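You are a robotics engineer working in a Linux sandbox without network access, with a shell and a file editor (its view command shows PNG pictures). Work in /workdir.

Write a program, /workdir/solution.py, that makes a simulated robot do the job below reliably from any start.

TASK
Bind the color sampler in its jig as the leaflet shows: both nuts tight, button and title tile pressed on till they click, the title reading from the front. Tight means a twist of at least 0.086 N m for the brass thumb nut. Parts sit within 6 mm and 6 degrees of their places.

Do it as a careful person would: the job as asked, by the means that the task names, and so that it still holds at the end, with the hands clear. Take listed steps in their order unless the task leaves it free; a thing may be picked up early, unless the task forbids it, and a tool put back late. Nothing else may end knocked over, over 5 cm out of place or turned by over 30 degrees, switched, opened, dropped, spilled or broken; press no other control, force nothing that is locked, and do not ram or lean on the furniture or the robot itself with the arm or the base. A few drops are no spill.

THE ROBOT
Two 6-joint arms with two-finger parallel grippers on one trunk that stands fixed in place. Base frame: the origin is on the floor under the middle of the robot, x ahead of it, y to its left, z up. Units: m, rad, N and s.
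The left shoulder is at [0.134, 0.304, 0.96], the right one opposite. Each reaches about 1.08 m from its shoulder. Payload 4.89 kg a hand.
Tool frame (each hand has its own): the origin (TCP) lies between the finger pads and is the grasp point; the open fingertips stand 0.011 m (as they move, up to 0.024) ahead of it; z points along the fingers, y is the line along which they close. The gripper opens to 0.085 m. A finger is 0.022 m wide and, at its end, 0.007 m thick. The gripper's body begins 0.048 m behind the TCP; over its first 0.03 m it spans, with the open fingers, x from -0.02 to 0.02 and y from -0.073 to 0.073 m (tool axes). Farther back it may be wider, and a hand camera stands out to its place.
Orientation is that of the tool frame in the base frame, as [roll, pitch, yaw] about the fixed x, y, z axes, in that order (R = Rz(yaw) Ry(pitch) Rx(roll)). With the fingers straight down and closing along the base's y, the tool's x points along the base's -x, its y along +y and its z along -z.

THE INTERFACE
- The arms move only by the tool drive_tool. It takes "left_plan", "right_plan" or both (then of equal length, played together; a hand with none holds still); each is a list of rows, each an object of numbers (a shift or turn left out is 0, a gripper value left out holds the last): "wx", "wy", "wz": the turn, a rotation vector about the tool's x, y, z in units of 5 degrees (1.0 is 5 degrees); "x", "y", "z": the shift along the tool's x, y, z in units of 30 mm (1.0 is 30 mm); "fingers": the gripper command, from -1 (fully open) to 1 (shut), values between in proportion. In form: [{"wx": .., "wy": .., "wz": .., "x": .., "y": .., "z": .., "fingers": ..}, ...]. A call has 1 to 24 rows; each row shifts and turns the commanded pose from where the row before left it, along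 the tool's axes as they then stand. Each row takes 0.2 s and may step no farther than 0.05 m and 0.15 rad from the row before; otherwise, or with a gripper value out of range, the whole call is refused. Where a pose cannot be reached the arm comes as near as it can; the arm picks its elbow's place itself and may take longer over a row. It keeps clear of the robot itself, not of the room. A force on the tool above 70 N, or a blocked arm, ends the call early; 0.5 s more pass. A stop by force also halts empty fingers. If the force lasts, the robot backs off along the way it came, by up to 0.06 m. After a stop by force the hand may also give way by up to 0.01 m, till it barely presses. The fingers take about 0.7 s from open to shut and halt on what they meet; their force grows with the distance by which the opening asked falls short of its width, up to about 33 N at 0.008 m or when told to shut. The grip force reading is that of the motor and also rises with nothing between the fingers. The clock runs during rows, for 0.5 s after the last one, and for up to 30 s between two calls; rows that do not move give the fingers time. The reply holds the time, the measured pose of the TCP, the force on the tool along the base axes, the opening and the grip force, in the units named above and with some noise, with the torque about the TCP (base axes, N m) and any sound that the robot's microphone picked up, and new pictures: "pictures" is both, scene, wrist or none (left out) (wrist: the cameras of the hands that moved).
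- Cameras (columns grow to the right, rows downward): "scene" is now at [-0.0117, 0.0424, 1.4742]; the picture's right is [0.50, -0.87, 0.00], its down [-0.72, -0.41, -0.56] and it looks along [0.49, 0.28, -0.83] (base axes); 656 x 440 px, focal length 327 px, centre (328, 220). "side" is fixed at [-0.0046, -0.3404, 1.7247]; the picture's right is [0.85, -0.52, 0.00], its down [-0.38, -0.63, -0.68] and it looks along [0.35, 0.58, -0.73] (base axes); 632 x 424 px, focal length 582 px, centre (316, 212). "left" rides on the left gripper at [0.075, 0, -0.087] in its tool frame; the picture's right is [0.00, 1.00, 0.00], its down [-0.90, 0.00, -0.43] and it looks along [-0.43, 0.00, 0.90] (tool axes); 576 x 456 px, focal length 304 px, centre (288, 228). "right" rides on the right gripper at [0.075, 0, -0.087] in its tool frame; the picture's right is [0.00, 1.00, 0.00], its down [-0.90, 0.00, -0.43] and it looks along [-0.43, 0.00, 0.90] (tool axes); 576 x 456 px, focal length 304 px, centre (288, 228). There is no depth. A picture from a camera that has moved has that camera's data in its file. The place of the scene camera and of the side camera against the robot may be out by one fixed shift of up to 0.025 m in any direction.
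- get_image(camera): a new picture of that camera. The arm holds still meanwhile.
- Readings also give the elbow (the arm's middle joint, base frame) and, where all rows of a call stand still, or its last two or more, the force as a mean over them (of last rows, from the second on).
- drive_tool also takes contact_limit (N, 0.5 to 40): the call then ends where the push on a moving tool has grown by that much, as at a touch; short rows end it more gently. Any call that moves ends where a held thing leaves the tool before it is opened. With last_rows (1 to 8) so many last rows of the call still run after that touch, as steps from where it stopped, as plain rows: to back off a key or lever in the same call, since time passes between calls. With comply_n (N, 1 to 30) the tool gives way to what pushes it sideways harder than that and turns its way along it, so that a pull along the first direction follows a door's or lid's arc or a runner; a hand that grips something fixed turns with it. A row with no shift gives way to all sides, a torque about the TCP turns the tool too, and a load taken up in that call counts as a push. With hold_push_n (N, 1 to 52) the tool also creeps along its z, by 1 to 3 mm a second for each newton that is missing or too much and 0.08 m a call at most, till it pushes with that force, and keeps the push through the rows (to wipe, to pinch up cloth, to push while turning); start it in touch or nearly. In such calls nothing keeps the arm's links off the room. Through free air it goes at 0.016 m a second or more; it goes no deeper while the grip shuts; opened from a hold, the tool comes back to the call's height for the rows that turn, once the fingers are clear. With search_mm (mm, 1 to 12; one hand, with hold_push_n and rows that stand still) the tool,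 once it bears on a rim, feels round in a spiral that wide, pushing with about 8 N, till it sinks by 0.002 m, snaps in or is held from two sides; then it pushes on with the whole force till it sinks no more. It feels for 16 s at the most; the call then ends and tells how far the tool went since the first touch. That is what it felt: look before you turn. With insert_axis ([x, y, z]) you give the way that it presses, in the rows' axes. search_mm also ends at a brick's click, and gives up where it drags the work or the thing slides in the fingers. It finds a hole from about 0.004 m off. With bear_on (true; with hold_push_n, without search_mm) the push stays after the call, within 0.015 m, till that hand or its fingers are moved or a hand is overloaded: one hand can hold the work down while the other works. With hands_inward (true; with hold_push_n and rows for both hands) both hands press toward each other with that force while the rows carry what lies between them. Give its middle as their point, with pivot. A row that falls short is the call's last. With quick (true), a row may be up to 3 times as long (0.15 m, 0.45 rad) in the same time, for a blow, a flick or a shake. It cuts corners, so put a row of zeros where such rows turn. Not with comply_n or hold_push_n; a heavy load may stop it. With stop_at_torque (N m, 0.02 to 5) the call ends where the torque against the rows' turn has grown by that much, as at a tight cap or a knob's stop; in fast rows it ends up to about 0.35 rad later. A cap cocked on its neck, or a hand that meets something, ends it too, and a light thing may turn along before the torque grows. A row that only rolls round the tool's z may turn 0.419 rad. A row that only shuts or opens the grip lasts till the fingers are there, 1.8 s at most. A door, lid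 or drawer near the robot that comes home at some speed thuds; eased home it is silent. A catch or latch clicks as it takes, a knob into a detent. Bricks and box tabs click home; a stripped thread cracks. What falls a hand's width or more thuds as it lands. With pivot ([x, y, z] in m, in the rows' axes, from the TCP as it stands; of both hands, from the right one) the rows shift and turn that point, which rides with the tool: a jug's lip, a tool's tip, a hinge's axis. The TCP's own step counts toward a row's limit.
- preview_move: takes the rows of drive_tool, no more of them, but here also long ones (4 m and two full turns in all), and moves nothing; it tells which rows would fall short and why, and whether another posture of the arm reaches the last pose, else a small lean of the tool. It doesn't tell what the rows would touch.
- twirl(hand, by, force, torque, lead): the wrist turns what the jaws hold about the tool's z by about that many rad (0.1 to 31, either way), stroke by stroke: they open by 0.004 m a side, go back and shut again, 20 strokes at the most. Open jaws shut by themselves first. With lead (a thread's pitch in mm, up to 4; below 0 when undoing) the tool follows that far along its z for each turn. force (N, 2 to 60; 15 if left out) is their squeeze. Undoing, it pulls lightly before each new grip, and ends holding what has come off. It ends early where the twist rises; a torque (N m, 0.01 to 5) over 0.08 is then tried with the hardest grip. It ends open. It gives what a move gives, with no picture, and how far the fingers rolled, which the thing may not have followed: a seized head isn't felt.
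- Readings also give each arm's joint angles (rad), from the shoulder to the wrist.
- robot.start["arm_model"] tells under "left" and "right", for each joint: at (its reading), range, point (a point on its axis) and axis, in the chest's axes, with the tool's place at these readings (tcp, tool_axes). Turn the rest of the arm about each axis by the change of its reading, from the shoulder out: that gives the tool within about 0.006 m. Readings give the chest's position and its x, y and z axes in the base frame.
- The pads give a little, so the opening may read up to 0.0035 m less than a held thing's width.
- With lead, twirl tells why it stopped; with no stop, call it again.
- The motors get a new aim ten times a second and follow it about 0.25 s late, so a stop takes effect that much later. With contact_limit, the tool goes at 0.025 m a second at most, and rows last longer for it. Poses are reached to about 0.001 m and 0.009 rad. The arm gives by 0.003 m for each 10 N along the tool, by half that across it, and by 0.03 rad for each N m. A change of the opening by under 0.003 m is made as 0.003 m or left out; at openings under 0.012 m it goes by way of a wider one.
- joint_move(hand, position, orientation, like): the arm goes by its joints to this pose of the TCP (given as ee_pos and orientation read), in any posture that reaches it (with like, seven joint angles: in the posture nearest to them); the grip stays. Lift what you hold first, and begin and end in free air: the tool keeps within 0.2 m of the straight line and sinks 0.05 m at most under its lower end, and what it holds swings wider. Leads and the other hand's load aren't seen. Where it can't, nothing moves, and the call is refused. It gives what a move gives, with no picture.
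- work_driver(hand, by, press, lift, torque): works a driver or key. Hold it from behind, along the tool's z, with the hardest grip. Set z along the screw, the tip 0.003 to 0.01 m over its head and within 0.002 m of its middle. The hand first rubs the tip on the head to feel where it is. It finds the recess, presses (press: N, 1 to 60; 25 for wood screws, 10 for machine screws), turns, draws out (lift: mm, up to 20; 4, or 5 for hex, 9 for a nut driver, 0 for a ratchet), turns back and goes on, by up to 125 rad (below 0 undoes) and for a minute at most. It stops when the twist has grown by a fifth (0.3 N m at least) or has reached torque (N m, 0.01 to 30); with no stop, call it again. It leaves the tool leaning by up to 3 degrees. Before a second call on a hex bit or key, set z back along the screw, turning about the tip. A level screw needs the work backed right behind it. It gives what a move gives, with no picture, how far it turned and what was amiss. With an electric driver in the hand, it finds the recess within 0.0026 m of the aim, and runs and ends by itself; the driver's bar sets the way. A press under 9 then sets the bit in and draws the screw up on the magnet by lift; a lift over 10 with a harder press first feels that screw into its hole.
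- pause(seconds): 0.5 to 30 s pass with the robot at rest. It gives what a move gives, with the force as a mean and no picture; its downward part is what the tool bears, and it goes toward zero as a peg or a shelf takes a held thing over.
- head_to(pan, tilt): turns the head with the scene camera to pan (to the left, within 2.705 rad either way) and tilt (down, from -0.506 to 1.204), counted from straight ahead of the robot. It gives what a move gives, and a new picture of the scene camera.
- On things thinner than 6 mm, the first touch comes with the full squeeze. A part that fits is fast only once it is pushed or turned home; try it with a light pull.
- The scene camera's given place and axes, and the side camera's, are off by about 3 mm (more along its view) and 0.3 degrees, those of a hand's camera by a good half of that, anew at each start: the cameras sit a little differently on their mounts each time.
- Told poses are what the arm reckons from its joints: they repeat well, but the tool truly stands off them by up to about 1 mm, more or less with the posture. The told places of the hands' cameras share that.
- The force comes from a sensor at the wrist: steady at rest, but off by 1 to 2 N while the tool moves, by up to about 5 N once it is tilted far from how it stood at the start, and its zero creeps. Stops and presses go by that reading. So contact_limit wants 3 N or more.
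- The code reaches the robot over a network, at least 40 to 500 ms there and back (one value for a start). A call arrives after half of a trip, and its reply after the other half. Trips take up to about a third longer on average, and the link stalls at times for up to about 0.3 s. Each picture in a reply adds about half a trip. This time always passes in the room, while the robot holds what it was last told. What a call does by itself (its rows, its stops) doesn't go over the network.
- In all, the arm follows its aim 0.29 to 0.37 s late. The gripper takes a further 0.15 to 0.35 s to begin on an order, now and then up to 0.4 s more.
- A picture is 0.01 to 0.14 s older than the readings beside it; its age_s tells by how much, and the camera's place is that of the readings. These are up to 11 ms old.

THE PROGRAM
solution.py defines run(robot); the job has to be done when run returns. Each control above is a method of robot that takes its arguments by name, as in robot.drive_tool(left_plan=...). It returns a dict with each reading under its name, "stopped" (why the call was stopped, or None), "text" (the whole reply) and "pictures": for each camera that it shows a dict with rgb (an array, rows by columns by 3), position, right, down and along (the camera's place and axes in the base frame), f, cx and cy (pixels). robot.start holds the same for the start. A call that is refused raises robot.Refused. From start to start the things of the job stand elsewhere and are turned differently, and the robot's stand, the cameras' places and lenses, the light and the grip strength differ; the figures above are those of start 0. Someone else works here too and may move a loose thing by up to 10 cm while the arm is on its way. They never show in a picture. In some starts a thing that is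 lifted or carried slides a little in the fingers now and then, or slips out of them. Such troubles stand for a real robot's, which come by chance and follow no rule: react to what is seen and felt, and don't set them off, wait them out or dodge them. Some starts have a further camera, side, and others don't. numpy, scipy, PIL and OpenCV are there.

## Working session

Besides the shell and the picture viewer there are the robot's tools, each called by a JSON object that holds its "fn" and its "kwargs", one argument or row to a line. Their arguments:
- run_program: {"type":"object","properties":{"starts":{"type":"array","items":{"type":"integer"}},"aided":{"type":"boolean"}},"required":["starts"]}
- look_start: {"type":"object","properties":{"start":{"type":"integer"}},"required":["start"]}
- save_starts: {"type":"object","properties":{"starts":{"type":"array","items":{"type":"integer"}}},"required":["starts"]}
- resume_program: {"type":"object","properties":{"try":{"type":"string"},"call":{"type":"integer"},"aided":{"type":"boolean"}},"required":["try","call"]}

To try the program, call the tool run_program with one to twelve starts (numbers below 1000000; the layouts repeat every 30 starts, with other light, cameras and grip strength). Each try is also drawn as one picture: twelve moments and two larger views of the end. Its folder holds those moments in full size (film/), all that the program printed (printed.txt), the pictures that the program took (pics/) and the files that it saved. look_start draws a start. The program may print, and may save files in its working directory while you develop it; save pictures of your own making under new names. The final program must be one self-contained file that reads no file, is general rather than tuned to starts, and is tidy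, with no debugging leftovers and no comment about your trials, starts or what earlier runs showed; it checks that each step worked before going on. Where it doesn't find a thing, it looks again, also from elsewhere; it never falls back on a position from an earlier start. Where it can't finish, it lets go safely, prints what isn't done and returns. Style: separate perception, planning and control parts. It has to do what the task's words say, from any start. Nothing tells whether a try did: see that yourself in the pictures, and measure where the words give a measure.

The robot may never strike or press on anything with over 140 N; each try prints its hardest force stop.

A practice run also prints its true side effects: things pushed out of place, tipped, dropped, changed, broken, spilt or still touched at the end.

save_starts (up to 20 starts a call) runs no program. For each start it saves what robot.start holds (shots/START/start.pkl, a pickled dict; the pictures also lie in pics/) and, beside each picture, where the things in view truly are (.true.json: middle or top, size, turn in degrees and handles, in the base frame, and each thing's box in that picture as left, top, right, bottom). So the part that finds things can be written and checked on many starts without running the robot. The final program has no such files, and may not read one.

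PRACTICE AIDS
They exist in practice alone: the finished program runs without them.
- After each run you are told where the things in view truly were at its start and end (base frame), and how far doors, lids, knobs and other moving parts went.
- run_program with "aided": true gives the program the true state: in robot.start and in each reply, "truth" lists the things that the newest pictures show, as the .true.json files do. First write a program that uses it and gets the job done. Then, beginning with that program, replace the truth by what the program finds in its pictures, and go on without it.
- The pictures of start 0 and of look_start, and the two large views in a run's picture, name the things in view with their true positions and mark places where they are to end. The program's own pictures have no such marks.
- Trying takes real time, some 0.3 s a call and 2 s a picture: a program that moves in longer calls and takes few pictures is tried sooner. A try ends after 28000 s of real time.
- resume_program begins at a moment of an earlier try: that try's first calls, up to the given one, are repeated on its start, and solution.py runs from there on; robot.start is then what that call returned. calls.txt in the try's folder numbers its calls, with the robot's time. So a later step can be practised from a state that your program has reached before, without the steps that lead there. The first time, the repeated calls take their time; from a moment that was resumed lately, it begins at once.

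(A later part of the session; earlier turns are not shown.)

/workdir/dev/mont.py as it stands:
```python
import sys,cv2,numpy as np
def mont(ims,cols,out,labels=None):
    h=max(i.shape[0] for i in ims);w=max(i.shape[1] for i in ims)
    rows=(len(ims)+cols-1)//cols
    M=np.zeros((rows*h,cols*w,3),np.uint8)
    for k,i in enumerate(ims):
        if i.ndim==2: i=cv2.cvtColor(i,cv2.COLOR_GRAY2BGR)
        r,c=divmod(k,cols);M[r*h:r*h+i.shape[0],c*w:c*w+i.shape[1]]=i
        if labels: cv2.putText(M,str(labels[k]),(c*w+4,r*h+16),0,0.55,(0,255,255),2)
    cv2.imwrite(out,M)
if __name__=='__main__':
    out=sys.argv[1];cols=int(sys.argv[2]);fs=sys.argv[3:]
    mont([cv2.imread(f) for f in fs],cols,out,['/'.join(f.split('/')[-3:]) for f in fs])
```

```bash
cd /workdir && cat dev/src/4_plan.py dev/src/5_hand.py
```

```text
# ======================================================================== planning

def bearing(place):
    dx, dy = place[:2] - SHOULDER
    return np.arctan2(dy, dx)


def wound(pose):
    """The pose's heading, counted so that no turn between two such headings meets the wrist's stop."""
    return bearing(pose.p) + (pose.heading - bearing(pose.p)) % (2 * np.pi)


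def wrist_room(pose):
    """How far the pose's heading is from the one at which the wrist meets its stop."""
    return abs(wrap(pose.heading - bearing(pose.p)))


def within_wrist(pose):
    """The pose, turned about the vertical as little as keeps the wrist off its stop."""
    lack = max(0.0, WRIST_MARGIN - wrist_room(pose)) * np.sign(wrap(pose.heading - bearing(pose.p)))
    return Pose(pose.p, turn(UP * lack) @ pose.R)


def survey_pose(x, y):
    """High over the bench, with the camera on the robot's side and tipped to look ahead."""
    return tool_pose([x, y, TABLE_Z + 0.26], np.pi, (0.0, -0.2, 0.0))


def roll_of(part):
    """The angle by which the part rises along its y."""
    return float(np.arcsin(part.R[2, 1]))


@dataclass
class Grip:
    """The tool's pose for taking a part, and the opening with which the fingers come down."""
    pose: Pose
    opening: float


class Bench:
    """The measured jig, and the places, ways and grips that follow from it."""

    def __init__(self, jig):
        self.jig = self.posts = jig
        self.table_z = jig.p[2] - JIG_HEIGHT
        self.travel_z = self.table_z + 97 * MM
        self.low, self.high = jig.p[:2] + BENCH_LOW, jig.p[:2] + BENCH_HIGH

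    def seat(self, kind, level):
        return self.posts.nudged([HOLE_ALONG - kind.hole_along, 0, (level + 1) * PLATE, 0, 0, 0])

    def post_tip(self, side):
        return self.posts.apply([HOLE_ALONG, side * HOLE_ACROSS, POST_HEIGHT])

    def post_corners(self, side, radius):
        return self.post_tip(side) + [(x, y, z) for x in (-radius, radius) for y in (-radius, radius)
                                      for z in (2 * MM, -12 * MM)]

    def leaflet_corners(self):
        return [(self.jig.p[0] + LEAFLET_FOOT + 10 * MM + LEAFLET_SLOPE * z, self.jig.p[1] + y, self.table_z + z)
                for y in LEAFLET_SIDES for z in (0.0, LEAFLET_HEIGHT)]

    def surveys(self, round_):
        """Places from which the whole bench is seen; they differ from one round to the next."""
        x, y = self.jig.p[:2]
        if round_ % 2 == 0:
            return [survey_pose(x - 0.07, y + side) for side in (0.0, -0.26, 0.26)]
        return [survey_pose(x - 0.02, y + side) for side in (0.32, 0.13, -0.13, -0.32)]

    def clearance(self, pose, opening):
        """How far the hand keeps from the leaflet, the walls and the finished stack."""
        points = pose.apply(hand_hull(opening))
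        x, y, z = (points - [*self.jig.p[:2], self.table_z]).T
        leaflet = np.max([LEAFLET_FOOT + LEAFLET_SLOPE * z - x, LEAFLET_SIDES[0] - y, y - LEAFLET_SIDES[1]], axis=0)
        along, across, up = self.jig.inverse().apply(points).T
        stack = np.maximum(COVER.distance(along, across), up - POST_HEIGHT)
        return float(min(leaflet.min(), stack.min(), (y - WALL_SIDES[0]).min(), (WALL_SIDES[1] - y).min()))

    def look_pose(self, part, along=0.0, across=0.0):
        """Over a point of the part, or as near to that as leaves the hand room."""
        place = Pose.level(part.p, part.heading).apply([along, across, 0])
        pose = within_wrist(tool_pose(place, part.heading).at_height(self.travel_z))
        for _ in range(20):
            if self.clearance(pose, FULL_OPENING) > 8 * MM:
                break
            inward = (self.jig.p - [0.15, 0, 0] - pose.p) * [1, 1, 0]
            pose = within_wrist(pose.shifted(inward / np.linalg.norm(inward) * 8 * MM))
        return pose

    def look_poses(self, kind, part):
        """Two views that together give the depth: one from straight over the part or its holes, one from aside."""
        if kind.long:
            aside = np.sign(part.R[:2, 1] @ (self.jig.p - [0.05, 0, 0] - part.p)[:2])
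            return [self.look_pose(part), self.look_pose(part, across=aside * 40 * MM)]
        return [self.look_pose(part, along=-60 * MM), self.look_pose(part)]

    def route(self, start, goal):
        """Up, across along a lane well short of the leaflet, and down."""
        lane = self.jig.p[0] + 50 * MM
        first, last = (pose.at_height(max(pose.p[2], self.travel_z)) for pose in (start, goal))
        way = [first]
        if np.linalg.norm((first.p - last.p)[:2]) > 70 * MM or abs(wound(first) - wound(last)) > 0.5:
            way += [within_wrist(pose.shifted([lane - pose.p[0], 0, 0])) for pose in (first, last) if pose.p[0] > lane]
        return way + [last, goal]

    def plate_grip(self, kind, part):
        """Across the plate's middle with the tips just under it. A leaning plate gets the tool only slightly rolled."""
        if part.lean < LEVEL_ENOUGH:
            part = Pose.level(part.p, part.heading)
        frame = part.nudged([0, 0, 0, np.clip(roll_of(part), -0.1, 0.1) - roll_of(part), 0, 0])
        underside = (frame.inverse() @ part).apply(kind.corners())[:, 2].min()
        pose = frame @ Pose(UP * (underside - 1.5 * MM + tip_reach(kind.width)), FINGERS_DOWN)
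        on_table = part.apply(kind.corners())[:, 2].min() < self.table_z + 5 * MM
        return Grip(within_wrist(pose), kind.width + (8 if on_table else 12) * MM)

    def small_grip(self, kind, part, obstacles):
        """The grip whose fingers come down on the freest ground; obstacles tells how taken points are."""
        if kind.round:
            headings = self.jig.heading + np.arange(24) * np.pi / 12
        else:
            headings = part.heading + np.array([0, np.pi])
        height = part.p[2] - kind.height + 3 * MM + tip_reach(kind.width)
        shifts = np.array([0, 0.5, -0.5, 1, -1]) * min(0.4 * kind.length, 8 * MM)
        options = []
        for heading in headings:
            for shift in shifts:
                for play in (12 * MM, 6 * MM):
                    pose = tool_pose(Pose.level(part.p, heading).apply([shift, 0, 0]), heading).at_height(height)
                    opening = kind.width + play
                    ground = grid((-12.5 * MM, kind.width / 2 + 3 * MM), (12.6 * MM, opening / 2 + 11 * MM), 1 * MM, 0.0)
                    ground = pose.apply(np.vstack([ground, ground * [1, -1, 1]]))
                    cost = (60 * obstacles(ground).mean() + abs(shift) / (5 * MM) + (12 * MM - play) / (5 * MM)
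                            + 0.2 * abs(wrap(heading - self.jig.heading)) + 100 * (wrist_room(pose) < WRIST_MARGIN)
                            + max(0.0, 5 * MM - self.clearance(pose, opening)) / MM)
                    options.append((cost, Grip(pose, opening)))
        dbg('grips', [(round(c, 2), g.pose, g.opening) for c, g in sorted(options, key=lambda option: option[0])[:3]])  #DBG
        return min(options, key=lambda option: option[0])[1]

    def ground_obstacles(self, view, palette):
        """A function that tells for a grid of points how likely something stands on the table there."""
        def obstacles(points):
            points = points * [1, 1, 0] + UP * (self.table_z + 4 * MM)
            free, shown = chart(view, palette.share(view, 'table', 'shade', 'black'), points)
            along, across, _ = np.moveaxis(self.jig.inverse().apply(points), -1, 0)
            return np.where(JIG.distance(along, across) < 0, 1.0, np.where(shown, np.clip(1 - 2 * free, 0, 1), 0.1))
        return obstacles


def shift_onto_support(part):
    """The level shift that brings a leaning plate's middle well over the rack that it leans on."""
    roll = roll_of(part)
    uphill = part.R[:, 1] * [1, 1, 0] * np.sign(roll)
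    foot_to_rack = min(PLATE_WIDTH, RACK_HEIGHT / np.tan(abs(roll)))
    return uphill / np.linalg.norm(uphill) * (foot_to_rack - PLATE_WIDTH / 2 + 27 * MM)


# ======================================================================== control: the arm

class Hand:
    """The left arm, its gripper and its camera. Poses are in the frame of the camera's told places."""

    def __init__(self, robot):
        self.robot = robot
        self.mount = np.zeros(6)
        self.fingers = -1.0
        self.offset = View(robot.start['pictures']['left']).tool.p - np.array(robot.start['left_ee_pos'])
        self.aim = None
        self.clicked = False
        self._note(robot.start)

    def _note(self, reply):
        """Takes in a reply. The next move starts from the measured place and the commanded attitude."""
        self.stopped = reply['stopped'] or ''
        self.pose = Pose(np.array(reply['left_ee_pos']) + self.offset,
                         Rotation.from_euler('xyz', reply['left_orientation']).as_matrix())
        self.opening = reply['left_gripper_width']
        heard = [line for line in reply['text'].splitlines() if 'heard' in line]
        self.clicked |= any('snap' in line or 'click' in line for line in heard)
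        follows = self.aim is not None and Rotation.from_matrix(self.pose.R @ self.aim.R.T).magnitude() < 0.02
        self.aim = Pose(self.pose.p, self.aim.R if follows else self.pose.R)
        self.t = reply['t']  #DBG
        dbg(f"    t{reply['t']:.1f}", self.pose, 'F', reply['left_force'], reply['left_ft_torque'], 'w', self.opening, reply['left_finger_force'], (reply['stopped'] or '')[:200].replace('the force on the tool changed by as much as was asked; the commanded pose now lies on the row\'s line, as far along as the tool got', 'touch'), *[l for l in reply['text'].splitlines() if not l.startswith(('left_','right_','t:','chest','head','truth','left joints','stopped'))])  #DBG

    def _row(self, start, end):
        step = start.inverse() @ end
        x, y, z = step.p / (30 * MM)
        wx, wy, wz = Rotation.from_matrix(step.R).as_rotvec() / np.radians(5)
        row = dict(x=x, y=y, z=z, wx=wx, wy=wy, wz=wz, fingers=self.fingers)
        return {key: float(value) for key, value in row.items()}

    @staticmethod
    def _between(start, end, step):
        h0, h1, lean0, lean1 = wound(start), wound(end), start.split()[1], end.split()[1]
        swing = abs(h1 - h0) + np.linalg.norm(lean1 - lean0)
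        count = int(np.ceil(max(np.linalg.norm(end.p - start.p) / step, swing / 0.14) - 1e-6))
        return [tool_pose(start.p + (end.p - start.p) * t, h0 + (h1 - h0) * t, lean0 + (lean1 - lean0) * t)
                for t in np.linspace(0, 1, count + 1)[1:]]

    def _drive(self, poses, **options):
        """Sends the poses as rows; tells whether all of them were played."""
        last = self.aim
        for first in range(0, len(poses), 24):
            batch = poses[first:first + 24]
            rows = [self._row(a, b) for a, b in zip([last] + batch, batch)]
            last = self.aim = batch[-1]
            dbg(f'  drive n{len(rows)}', last, options or '')  #DBG
            self._note(self.robot.drive_tool(left_plan=rows, **options))
            if self.stopped:
                return False
        return True

    def move(self, *goals, step=40 * MM):
        """Goes through the goals in straight lines and comes to rest; tells whether it got to the last."""
        for _ in range(3):
            poses, start = [], self.aim
            for goal in goals:
                poses += self._between(start, goal, step)
                start = goal
            if not self._drive(poses + [start] * 3):
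                return False
            if np.linalg.norm(self.pose.p - start.p) < 2.5 * MM:
                return True
            goals = goals[-1:]
        return False

    def sink(self, depth, limit, step=1.5 * MM):
        """Goes straight down until a touch of limit newtons; tells whether the way was free."""
        poses = self._between(self.aim, self.aim.shifted(-UP * max(depth, 0.0)), step)
        return self._drive(poses, contact_limit=limit)

    def settle(self, point, target, tolerance=0.3 * MM):
        """Brings a point of the tool's frame over the target, always from one side, as the joints stick."""
        for gain in (1.0, 0.6, 0.5, 0.5, 0.5):
            miss = (target - self.pose.apply(point)) * [1, 1, 0]
            dbg('   miss', miss * 1e3)  #DBG
            if np.linalg.norm(miss) < tolerance:
                return
            goal = self.aim.shifted(miss * gain)
            if not self._drive([goal.shifted(np.array([2.5, 2.5, 0]) * MM)] * 3 + [goal] * 4):
                return

    def circle(self, radius, push):
        """Circles twice about where it stands while it pushes down."""
        radii = radius * np.minimum(1.0, np.minimum(np.arange(1, 23) / 4, np.arange(21, -1, -1) / 2))
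        angles = np.arange(22) * np.pi / 4.5
        shifts = radii[:, None] * np.column_stack([np.cos(angles), np.sin(angles), np.zeros(22)])
        self._drive([self.aim.shifted(shift) for shift in shifts], hold_push_n=push)

    def push(self, force):
        self._drive([self.aim] * 8, hold_push_n=force)

    def set_opening(self, opening):
        fingers = float(np.clip(1 - 2 * opening / FULL_OPENING, -1, 1))
        if fingers != self.fingers:
            self.fingers = fingers
            self._drive([self.aim] * 5)

    def twirl(self, torque):
        """Turns a nut on for a while; tells whether the twist rose to the torque."""
        dbg('  twirl')  #DBG
        self._note(self.robot.twirl(hand='left', by=31, lead=THREAD_PITCH_MM, torque=torque))
        self.fingers = float(1 - 2 * self.opening / FULL_OPENING)
        return 'rose to the torque' in self.stopped

    def look(self, holding=False):
        reply = self.robot.get_image(camera='left')
        keep('view', (reply['pictures']['left'], self.pose.p, self.pose.R, self.opening, self.mount, reply.get('truth')))  #DBG
        self.shots = getattr(self, 'shots', -1) + 1; dbg('  view', self.shots)  #DBG
        return View(reply['pictures']['left'], self.mount, self.opening + (6 * MM if holding else 0.0))
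```

```bash
cd /workdir && cat dev/src/6_job.py; cat dev/src/only1.py 2>/dev/null || cat dev/only1.py; cat dev/build.py dev/lib.py
```

```text
# ======================================================================== control: the job

class Setback(Exception):
    """A try went wrong; the step can be tried again."""


@dataclass
class Load:
    """The part in the fingers: its pose in the tool's frame, and the tool's pose where it was taken."""
    kind: Kind
    held: Pose
    origin: Pose


class Binder:
    """Finds, takes and fits the parts, and checks each step."""

    def __init__(self, robot):
        self.hand = Hand(robot)
        self.bench = self.palette = self.cover = self.load = None
        self.overviews = []
        self.surveys_made = 0
        self.fitted = []

    # ---------------------------------------------------------------- moving

    def check_load(self):
        if self.load and ('left the tool' in self.hand.stopped or self.hand.opening < 0.75 * self.load.kind.width):
            name, self.load = self.load.kind.name, None
            raise Setback(f'the {name} slipped out of the fingers')

    def move(self, *goals, step=40 * MM):
        arrived = self.hand.move(*goals, step=min(step, 25 * MM) if self.load else step)
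        self.check_load()
        if not arrived:
            raise Setback(f'the arm fell short ({self.hand.stopped})')

    def go(self, goal):
        self.move(*self.bench.route(self.hand.aim, goal))

    def rise(self):
        if self.hand.pose.p[2] < self.bench.travel_z - 3 * MM:
            self.move(self.hand.aim.at_height(self.bench.travel_z), step=12 * MM)

    def sink(self, depth, limit=3):
        free = self.hand.sink(depth, limit)
        self.check_load()
        return free

    def release(self):
        kind, self.load = self.load.kind, None
        self.hand.set_opening(kind.width + 12 * MM)

    # ---------------------------------------------------------------- finding

    def find_jig(self):
        """Finds the jig, feels its height, and measures it, its posts and the camera's seat."""
        hand = self.hand
        for y in SHOULDER[1] + np.array([0.03, 0.2, -0.15]):
            self.move(survey_pose(0.42, y))
            view = hand.look()
            self.palette = Palette(view, (0.28, y - 0.25), (0.6, y + 0.25))
            sightings = search(view, self.palette, JIG, (0.3, y - 0.25), (0.65, y + 0.25), TABLE_Z + 8 * MM, 0.55)
            if sightings:
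                break
        else:
            raise Setback('the jig is not in sight')
        jig = sightings[0].pose.at_height(TABLE_Z + JIG_HEIGHT)
        views = []
        for place, turned in (((0, -30, 118), 1), ((20, 0, 118), 2), ((-20, 0, 118), 0), ((0, 0, 80), 0)):
            self.move(tool_pose(jig.apply(np.array(place) * MM), jig.heading + turned * np.pi / 2))
            views.append(hand.look())
        hand.set_opening(20 * MM)
        self.move(hand.aim.at_height(jig.p[2] + tip_reach(hand.opening) + 8 * MM))
        touched = not hand.sink(14 * MM, 4, 1 * MM)
        jig = jig.at_height(hand.pose.p[2] - tip_reach(hand.opening))
        self.move(hand.aim.shifted(UP * 60 * MM))
        hand.set_opening(FULL_OPENING)
        hand.mount, fit = calibrate(views, jig)
        posts = max((fit_outline(views[2:], posts_outline(), pose, [2 * MM, 2 * MM, 0.3 * MM, 0, 0, 0.002], (3, 2, 1.5))
                     for pose in (fit.pose, end_for_end(fit.pose))), key=lambda end: end.support)
        dbg('JIG', sightings[0].pose, sightings[0].score, 'mount', hand.mount * 1e3, fit, 'posts', posts)  #DBG
        if not touched or fit.support < 0.6 or posts.support < 0.4:
            raise Setback('the jig could not be measured')
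        self.bench = Bench(Pose(fit.pose.p, posts.pose.R))
        self.bench.posts = posts.pose.at_height(fit.pose.p[2])

    def look_from(self, pose):
        """A picture from there, without the leaflet's drawings."""
        self.go(pose)
        view = self.hand.look()
        view.hide(self.bench.leaflet_corners())
        return view

    def survey(self):
        self.hand.set_opening(FULL_OPENING)
        self.overviews = [self.look_from(pose) for pose in self.bench.surveys(self.surveys_made)]
        self.surveys_made += 1

    def is_fitted(self, kind, part):
        """Tells whether this is the back cover or a part that has been fitted already."""
        if kind is COVER and not self.fitted:
            return np.linalg.norm(part.p - self.bench.jig.p) < 10 * MM
        return any(other is kind and np.linalg.norm(part.p - pose.p) < 4 * MM for other, pose in self.fitted)

    def sightings(self, kind):
        """The likely places of a part in the overviews, the surest and the nearest to the jig first."""
        bench, found = self.bench, []
        z = bench.table_z + kind.height + (RACK_HEIGHT if kind.plate else 0.0)
        for view in self.overviews:
            if kind is NUT:
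                for side in (1, -1):
                    view.hide(bench.post_corners(side, 5 * MM))
            found += search(view, self.palette, kind, bench.low, bench.high, z)
        found.sort(key=lambda seen: 2 * np.linalg.norm(seen.pose.p - bench.jig.p) - seen.score)
        best = max((seen.score for seen in found), default=0.0)
        distinct = []
        for seen in found:
            if seen.score > 0.6 * best and all(np.linalg.norm(seen.pose.p - other.pose.p) > 15 * MM for other in distinct):
                distinct.append(seen)
        dbg('sightings', kind.name, [(s.pose, round(s.score, 2)) for s in distinct])  #DBG
        return distinct[:5]

    def inspect(self, kind, part):
        """Measures a sighted part from close by. Gives its pose and the view from above, or None."""
        bench = self.bench
        if abs(wrap(part.heading - bench.jig.heading)) > np.pi / 2:
            part = end_for_end(part)
        for _ in range(3):
            first, second = bench.look_poses(kind, part)
            views = [self.look_from(first)]
            sightings = search(views[0], self.palette, kind, part.p - 35 * MM, part.p + 35 * MM, part.p[2], 0.15)
            if not sightings:
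                return None
            views.append(self.look_from(second))
            fit = measure(views, kind, sightings[0], bench.table_z)
            known = recognised(views, self.palette, kind, fit)
            dbg('INSPECT', kind.name, round(sightings[0].score, 2), fit, known)  #DBG
            found = fit.pose if known else sightings[0].pose
            if not (known and kind.long) and abs(wrap(found.heading - part.heading)) > np.pi / 2:
                found = found if known and kind is TILE else end_for_end(found)
            turned = kind.long and abs(wrap(found.heading - part.heading)) > 0.4
            if not turned and np.linalg.norm((found.p - part.p)[:2]) < 20 * MM:
                return (found, views[0]) if known and not self.is_fitted(kind, found) else None
            part = found
        return None

    def locate(self, kind):
        for round_ in range(3):
            if round_ or not self.overviews:
                self.survey()
            for sighting in self.sightings(kind):
                found = self.inspect(kind, sighting.pose)
                if found:
                    return found
        raise Setback(f'no {kind.name} was found')

    def seen_at(self, kind, place):
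        """The pose of the part that stands at or near this place, or None."""
        views = [self.look_from(pose) for pose in self.bench.look_poses(kind, place)]
        tilt = 0.03 if kind.plate else 0.0
        guesses = [place.shifted(UP * rise * MM) for rise in (0, 3, 6)]
        fit = best_fit(views, kind, guesses, [2 * MM, 2 * MM, 3 * MM, tilt, tilt, 0.03], (4, 3, 2, 1.5))
        known = recognised(views, self.palette, kind, fit)
        dbg('SEEN', kind.name, fit, known, 'off', (fit.pose.p - place.p) * 1e3)  #DBG
        return fit.pose if known and np.linalg.norm((fit.pose.p - place.p)[:2]) < 4 * MM else None

    # ---------------------------------------------------------------- taking

    def take(self, kind, part, grip):
        """Comes down on a measured part, makes sure that it is still there, and grips it."""
        hand = self.hand
        hand.set_opening(grip.opening)
        top = part.apply(kind.corners())[:, 2].max()
        self.go(grip.pose.at_height(top + tip_reach(grip.opening) + 8 * MM))
        fit = fit_outline([hand.look()], kind.outline, part, [2 * MM, 2 * MM, 0.3 * MM, 0, 0, 0.02 * (not kind.round)],
                          (4, 2, 1.5))
        shift = (fit.pose.p - part.p) * [1, 1, 0]
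        dbg('HOVER', fit, shift * 1e3)  #DBG
        if fit.support < 0.5 or np.linalg.norm(shift) > 3 * MM:
            raise Setback(f'the {kind.name} is no longer where it was')
        hand.settle(np.zeros(3), grip.pose.p + shift, 1 * MM)
        if not hand.sink(hand.pose.p[2] - grip.pose.p[2], 4):
            # The tips reach farther as they close.
            growth = tip_reach(kind.width) - tip_reach(grip.opening)
            hand.move(hand.aim.shifted(UP * max(0.0, growth - 0.8 * MM)))
        hand.set_opening(0.0)
        if abs(hand.opening - kind.width) > 2 * MM + 0.1 * kind.width:
            hand.set_opening(grip.opening)
            raise Setback(f'the fingers missed the {kind.name}')
        held = hand.pose.inverse() @ fit.pose
        squared = tool_pose([held.p[0], 0.0, held.p[2]], np.pi * round(held.heading / np.pi), held.split()[1])
        self.load = Load(kind, squared, hand.pose)
        dbg('HELD', held, squared)  #DBG
        for view in self.overviews:
            view.hide(part.apply(kind.corners() * 1.1))

    def lay_flat(self, kind, part):
        """Sets a leaning plate down flat on what it leans against."""
        self.take(kind, part, self.bench.plate_grip(kind, part))
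        lifted = self.hand.aim.shifted(UP * (RACK_HEIGHT + 7 * MM))
        self.move(lifted, lifted.shifted(shift_onto_support(part)), step=8 * MM)
        self.sink(RACK_HEIGHT + 7 * MM)
        self.release()
        self.rise()
        return Pose.level(part.p + shift_onto_support(part), part.heading).at_height(self.bench.table_z + RACK_HEIGHT + PLATE)

    def pick(self, kind):
        part, view = self.locate(kind)
        if kind.plate and abs(roll_of(part)) > 0.12:
            found = self.inspect(kind, self.lay_flat(kind, part))
            if not found or abs(roll_of(found[0])) > 0.12:
                raise Setback(f'the {kind.name} does not lie flat')
            part = found[0]
        if kind.plate:
            self.take(kind, part, self.bench.plate_grip(kind, part))
        else:
            self.take(kind, part, self.bench.small_grip(kind, part, self.bench.ground_obstacles(view, self.palette)))
        self.rise()

    def watch_load(self):
        """Measures the part in the fingers anew; tells how far it had moved."""
        load = self.load
        fit = measure_held(self.hand.look(holding=True), load.kind, load.held)
        dbg('WATCH', fit)  #DBG
        if fit.support < 0.45:
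            raise Setback(f'the {load.kind.name} cannot be made out in the fingers')
        moved = np.linalg.norm(fit.pose.apply(load.kind.corners()) - load.held.apply(load.kind.corners()), axis=1).max()
        load.held = fit.pose
        return moved

    def underside(self, along=0.0):
        """The point of the held part's underside that is to meet its place, in the tool's frame."""
        return self.load.held.apply([along, 0, -self.load.kind.height])

    def height_over(self, z, along=0.0):
        return self.hand.pose.apply(self.underside(along))[2] - z

    def hover(self, goal, along=0.0):
        """Brings the held part to the goal, looking at how it sits in the fingers before and after."""
        load, hand = self.load, self.hand

        def tool():
            if load.kind.round:
                return tool_pose(goal.p - tool_pose(np.zeros(3), goal.heading).apply(load.held.p), goal.heading)
            return goal @ load.held.inverse()

        if np.linalg.norm((hand.pose.p - tool().p)[:2]) > 10 * MM:
            self.go(tool().at_height(max(self.bench.travel_z, tool().p[2] + 8 * MM)))
        else:
            self.move(hand.aim.at_height(tool().p[2] + 5 * MM), step=8 * MM)
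        self.watch_load()
        for _ in range(3):
            self.move(tool(), step=8 * MM)
            hand.settle(self.underside(along), goal.apply([along, 0, -load.kind.height]))
            self.check_load()
            if self.watch_load() < 0.6 * MM:
                return

    def put_back(self):
        """Sets the part in the fingers down where it was taken."""
        self.rise()
        self.go(self.load.origin.shifted(UP * 15 * MM))
        self.sink(15 * MM, 4)
        self.release()

    # ---------------------------------------------------------------- fitting

    def thread(self, seat):
        """Lowers the held plate over the posts to its seat and lets it go."""
        along, tips = self.load.kind.hole_along, self.bench.post_tip(0)[2]
        floor = seat.p[2] - PLATE
        for _ in range(3):
            self.hover(seat.at_height(tips + PLATE + 3 * MM), along)
            for radius in (0.8, 1.2, 1.6, 0.0):
                self.sink(self.height_over(floor, along) - 0.8 * MM)
                dbg('GAP', self.height_over(floor, along) * 1e3)  #DBG
                if self.height_over(floor, along) < 2 * MM or not radius:
                    break
                self.hand.circle(radius * MM, 3)
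                self.check_load()
                self.watch_load()
            if self.height_over(floor, along) < 6 * MM:
                self.release()
                self.rise()
                return
        raise Setback(f'the {self.load.kind.name} did not go over the posts')

    def stack(self, kind, level, tries):
        seat = self.bench.seat(kind, level)
        placed = self.seen_at(kind, seat) if tries else None
        if placed is None or placed.p[2] - seat.p[2] > (1.8 if tries < 2 else 4) * MM:
            self.pick(kind)
            self.thread(seat)
            placed = self.seen_at(kind, seat)
            if placed is None or placed.p[2] - seat.p[2] > (1.8 if tries < 1 else 4) * MM:
                raise Setback(f'the {kind.name} is not down on the stack')
        self.cover = placed
        self.fitted.append((kind, placed))

    def nut_seat(self, side):
        return Pose.level(self.bench.post_tip(side), self.bench.jig.heading).at_height(self.cover.p[2] + NUT.height)

    def start_nut(self, side):
        """Sets the held nut on the post's tip."""
        tip = self.bench.post_tip(side)
        for _ in range(3):
            self.hover(self.nut_seat(side).at_height(tip[2] + NUT.height + 3 * MM))
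            for radius in (0.6, 1.0, 1.4, 0.0):
                self.sink(self.height_over(tip[2] - 6 * MM))
                dbg('NUTGAP', self.height_over(tip[2]) * 1e3)  #DBG
                if self.height_over(tip[2]) < -3 * MM:
                    self.release()
                    return
                if radius:
                    self.hand.circle(radius * MM, 3)
                    self.check_load()
        raise Setback('the nut did not go on the post')

    def tighten(self, side):
        """Turns the nut on the post until the twist has risen."""
        hand, seat = self.hand, self.nut_seat(side)
        grip = tool_pose(seat.p + UP * (tip_reach(NUT.width) - 5 * MM), seat.heading)
        for _ in range(6):
            hand.set_opening(NUT.width + 12 * MM)
            if np.linalg.norm(hand.pose.p - grip.p) > 15 * MM:
                self.go(grip.shifted(UP * 15 * MM))
            self.move(grip, step=4 * MM)
            hand.settle(np.zeros(3), grip.p, 0.4 * MM)
            if hand.twirl(TIGHT_TORQUE):
                hand.set_opening(NUT.width + 12 * MM)
                self.rise()
                return
        raise Setback('the nut does not get tight')

    def screw_on(self, side, tries):
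        seat = self.nut_seat(side)
        if not (tries and self.seen_at(NUT, seat)):
            self.pick(NUT)
            self.start_nut(side)
        self.tighten(side)
        placed = self.seen_at(NUT, seat)
        if placed is None or placed.p[2] - seat.p[2] > 2.5 * MM:
            raise Setback('the nut is not down on the cover')
        self.fitted.append((NUT, placed))

    def retighten(self, side, tries):
        self.tighten(side)

    def press(self):
        """Pushes harder and harder until the click is heard."""
        for force in (6, 12, 18, 24, 30, 36):
            if self.hand.clicked:
                break
            self.hand.push(force)
        return self.hand.clicked

    def press_on(self, kind, along, tries):
        hand = self.hand
        self.cover = self.seen_at(COVER, self.cover) or self.cover
        seat = Pose.level(self.cover.apply([along, 0, kind.height]), self.cover.heading)
        if seat.R[0, 1] > 0:
            seat = end_for_end(seat)
        self.pick(kind)
        hand.clicked = False
        for _ in range(3):
            self.hover(seat.shifted(UP * 9 * MM))
            self.sink(10 * MM, 4)
            dbg('PRESSGAP', self.height_over(seat.p[2] - kind.height) * 1e3)  #DBG
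            if self.press():
                break
            hand.circle(1 * MM, 12)
            if self.press():
                break
        else:
            raise Setback(f'the {kind.name} did not click')
        self.release()
        self.rise()
        placed = self.seen_at(kind, seat)
        if placed is None:
            raise Setback(f'the {kind.name} is not in its place')
        self.fitted.append((kind, placed))

    # ---------------------------------------------------------------- the whole job

    def steps(self):
        yield 'find the jig', lambda tries: self.find_jig()
        for level, kind in enumerate(STACK):
            yield f'stack the {kind.name}', partial(self.stack, kind, level)
        for side, name in ((1, 'first'), (-1, 'second')):
            yield f'screw on the {name} nut', partial(self.screw_on, side)
        yield 'make sure of the first nut', partial(self.retighten, 1)
        yield 'press on the button', partial(self.press_on, BUTTON, STUD_ALONG)
        yield 'press on the title tile', partial(self.press_on, TILE, 0.0)

    def recover(self):
        """Empties the hand and lifts it; whatever was seen before may have moved."""
        self.overviews = []
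        try:
            if self.load:
                self.put_back()
        except Setback as setback:
            print(f'While putting a part back: {setback}.')
        if self.load:
            self.sink(0.1, 4)
            self.release()
        if self.hand.opening < 5 * MM:
            self.hand.set_opening(20 * MM)
        self.hand.move(self.hand.aim.at_height(max(self.hand.pose.p[2], TABLE_Z + 0.1)), step=12 * MM)

    def attempt(self, name, step):
        for tries in range(6):
            dbg('=====', name, tries)  #DBG
            try:
                step(tries)
                return True
            except Setback as setback:
                print(f'Trying to {name}: {setback}.')
                dbg('SETBACK', name, setback, 't', self.hand.t)  #DBG
                self.recover()
        return False

    def withdraw(self):
        if self.bench:
            self.hand.move(*self.bench.route(self.hand.aim, self.bench.surveys(0)[0]))


def run(robot):
    binder = Binder(robot)
    steps = list(binder.steps())
    steps = globals().get('ONLY', lambda b, s: s)(binder, steps)  #DBG
    while steps and binder.attempt(*steps[0]):
        steps.pop(0)
    binder.withdraw()
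    print('Not done: ' + '; '.join(name for name, _ in steps) if steps else 'The sampler is bound.')
def ONLY(b, steps):  #DBG
    def special(tries):  #DBG
        y = b.bench.jig.p[1]; b.survey()  #DBG
        cand = [(max(abs(s.pose.p[0] - 0.45) - (0.0 if k.colour == 'red' else -0.01), 0), k) for k in (STACK[2], STACK[4], STACK[8]) for s in b.sightings(k)[:1]]  #DBG
        b.stack(max(cand, key=lambda c: c[0])[1], 0, 0)  #DBG
    def small(k):  #DBG
        def f(tries):  #DBG
            b.pick(k); b.watch_load(); b.put_back(); b.rise()  #DBG
        return f  #DBG
    return [steps[0], ('special', special), steps[2], ('nut', small(NUT)), ('nut2', small(NUT)), ('button', small(BUTTON)), ('tile', small(TILE))]  #DBG
import sys,glob,os
os.chdir('/workdir/dev/src')
args=sys.argv[1:]; final='final' in args; args=[a for a in args if a!='final']
parts=sorted(glob.glob('[0-9]_*.py'))
s=''.join(open(f).read() for f in parts+args)
if final: s=''.join(l for l in s.splitlines(True) if '#DBG' not in l)
open('/workdir/solution.py','w').write(s); compile(s,'solution.py','exec'); print(len(s.splitlines()),'lines')
import sys,glob,pickle,types,numpy as np,cv2
sys.path.insert(0,'/workdir/dev')
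from mont import mont
def S():
    s=''.join(open(f).read() for f in sorted(glob.glob('/workdir/dev/src/[0-9]_*.py')))
    m=types.ModuleType('sol'); sys.modules['sol']=m; exec(compile(s,'sol','exec'),m.__dict__); m.dbg=lambda *a:None; m.keep=lambda *a:None
    return m
def kept(run):
    out=[]
    with open(f'/workdir/runs/{run}/keep.pkl','rb') as f:
        while True:
            try: out.append(pickle.load(f))
            except EOFError: return out
def bgr(v): return np.clip(v.rgb if hasattr(v,'rgb') else v,0,255).astype(np.uint8)[...,::-1].copy()
```

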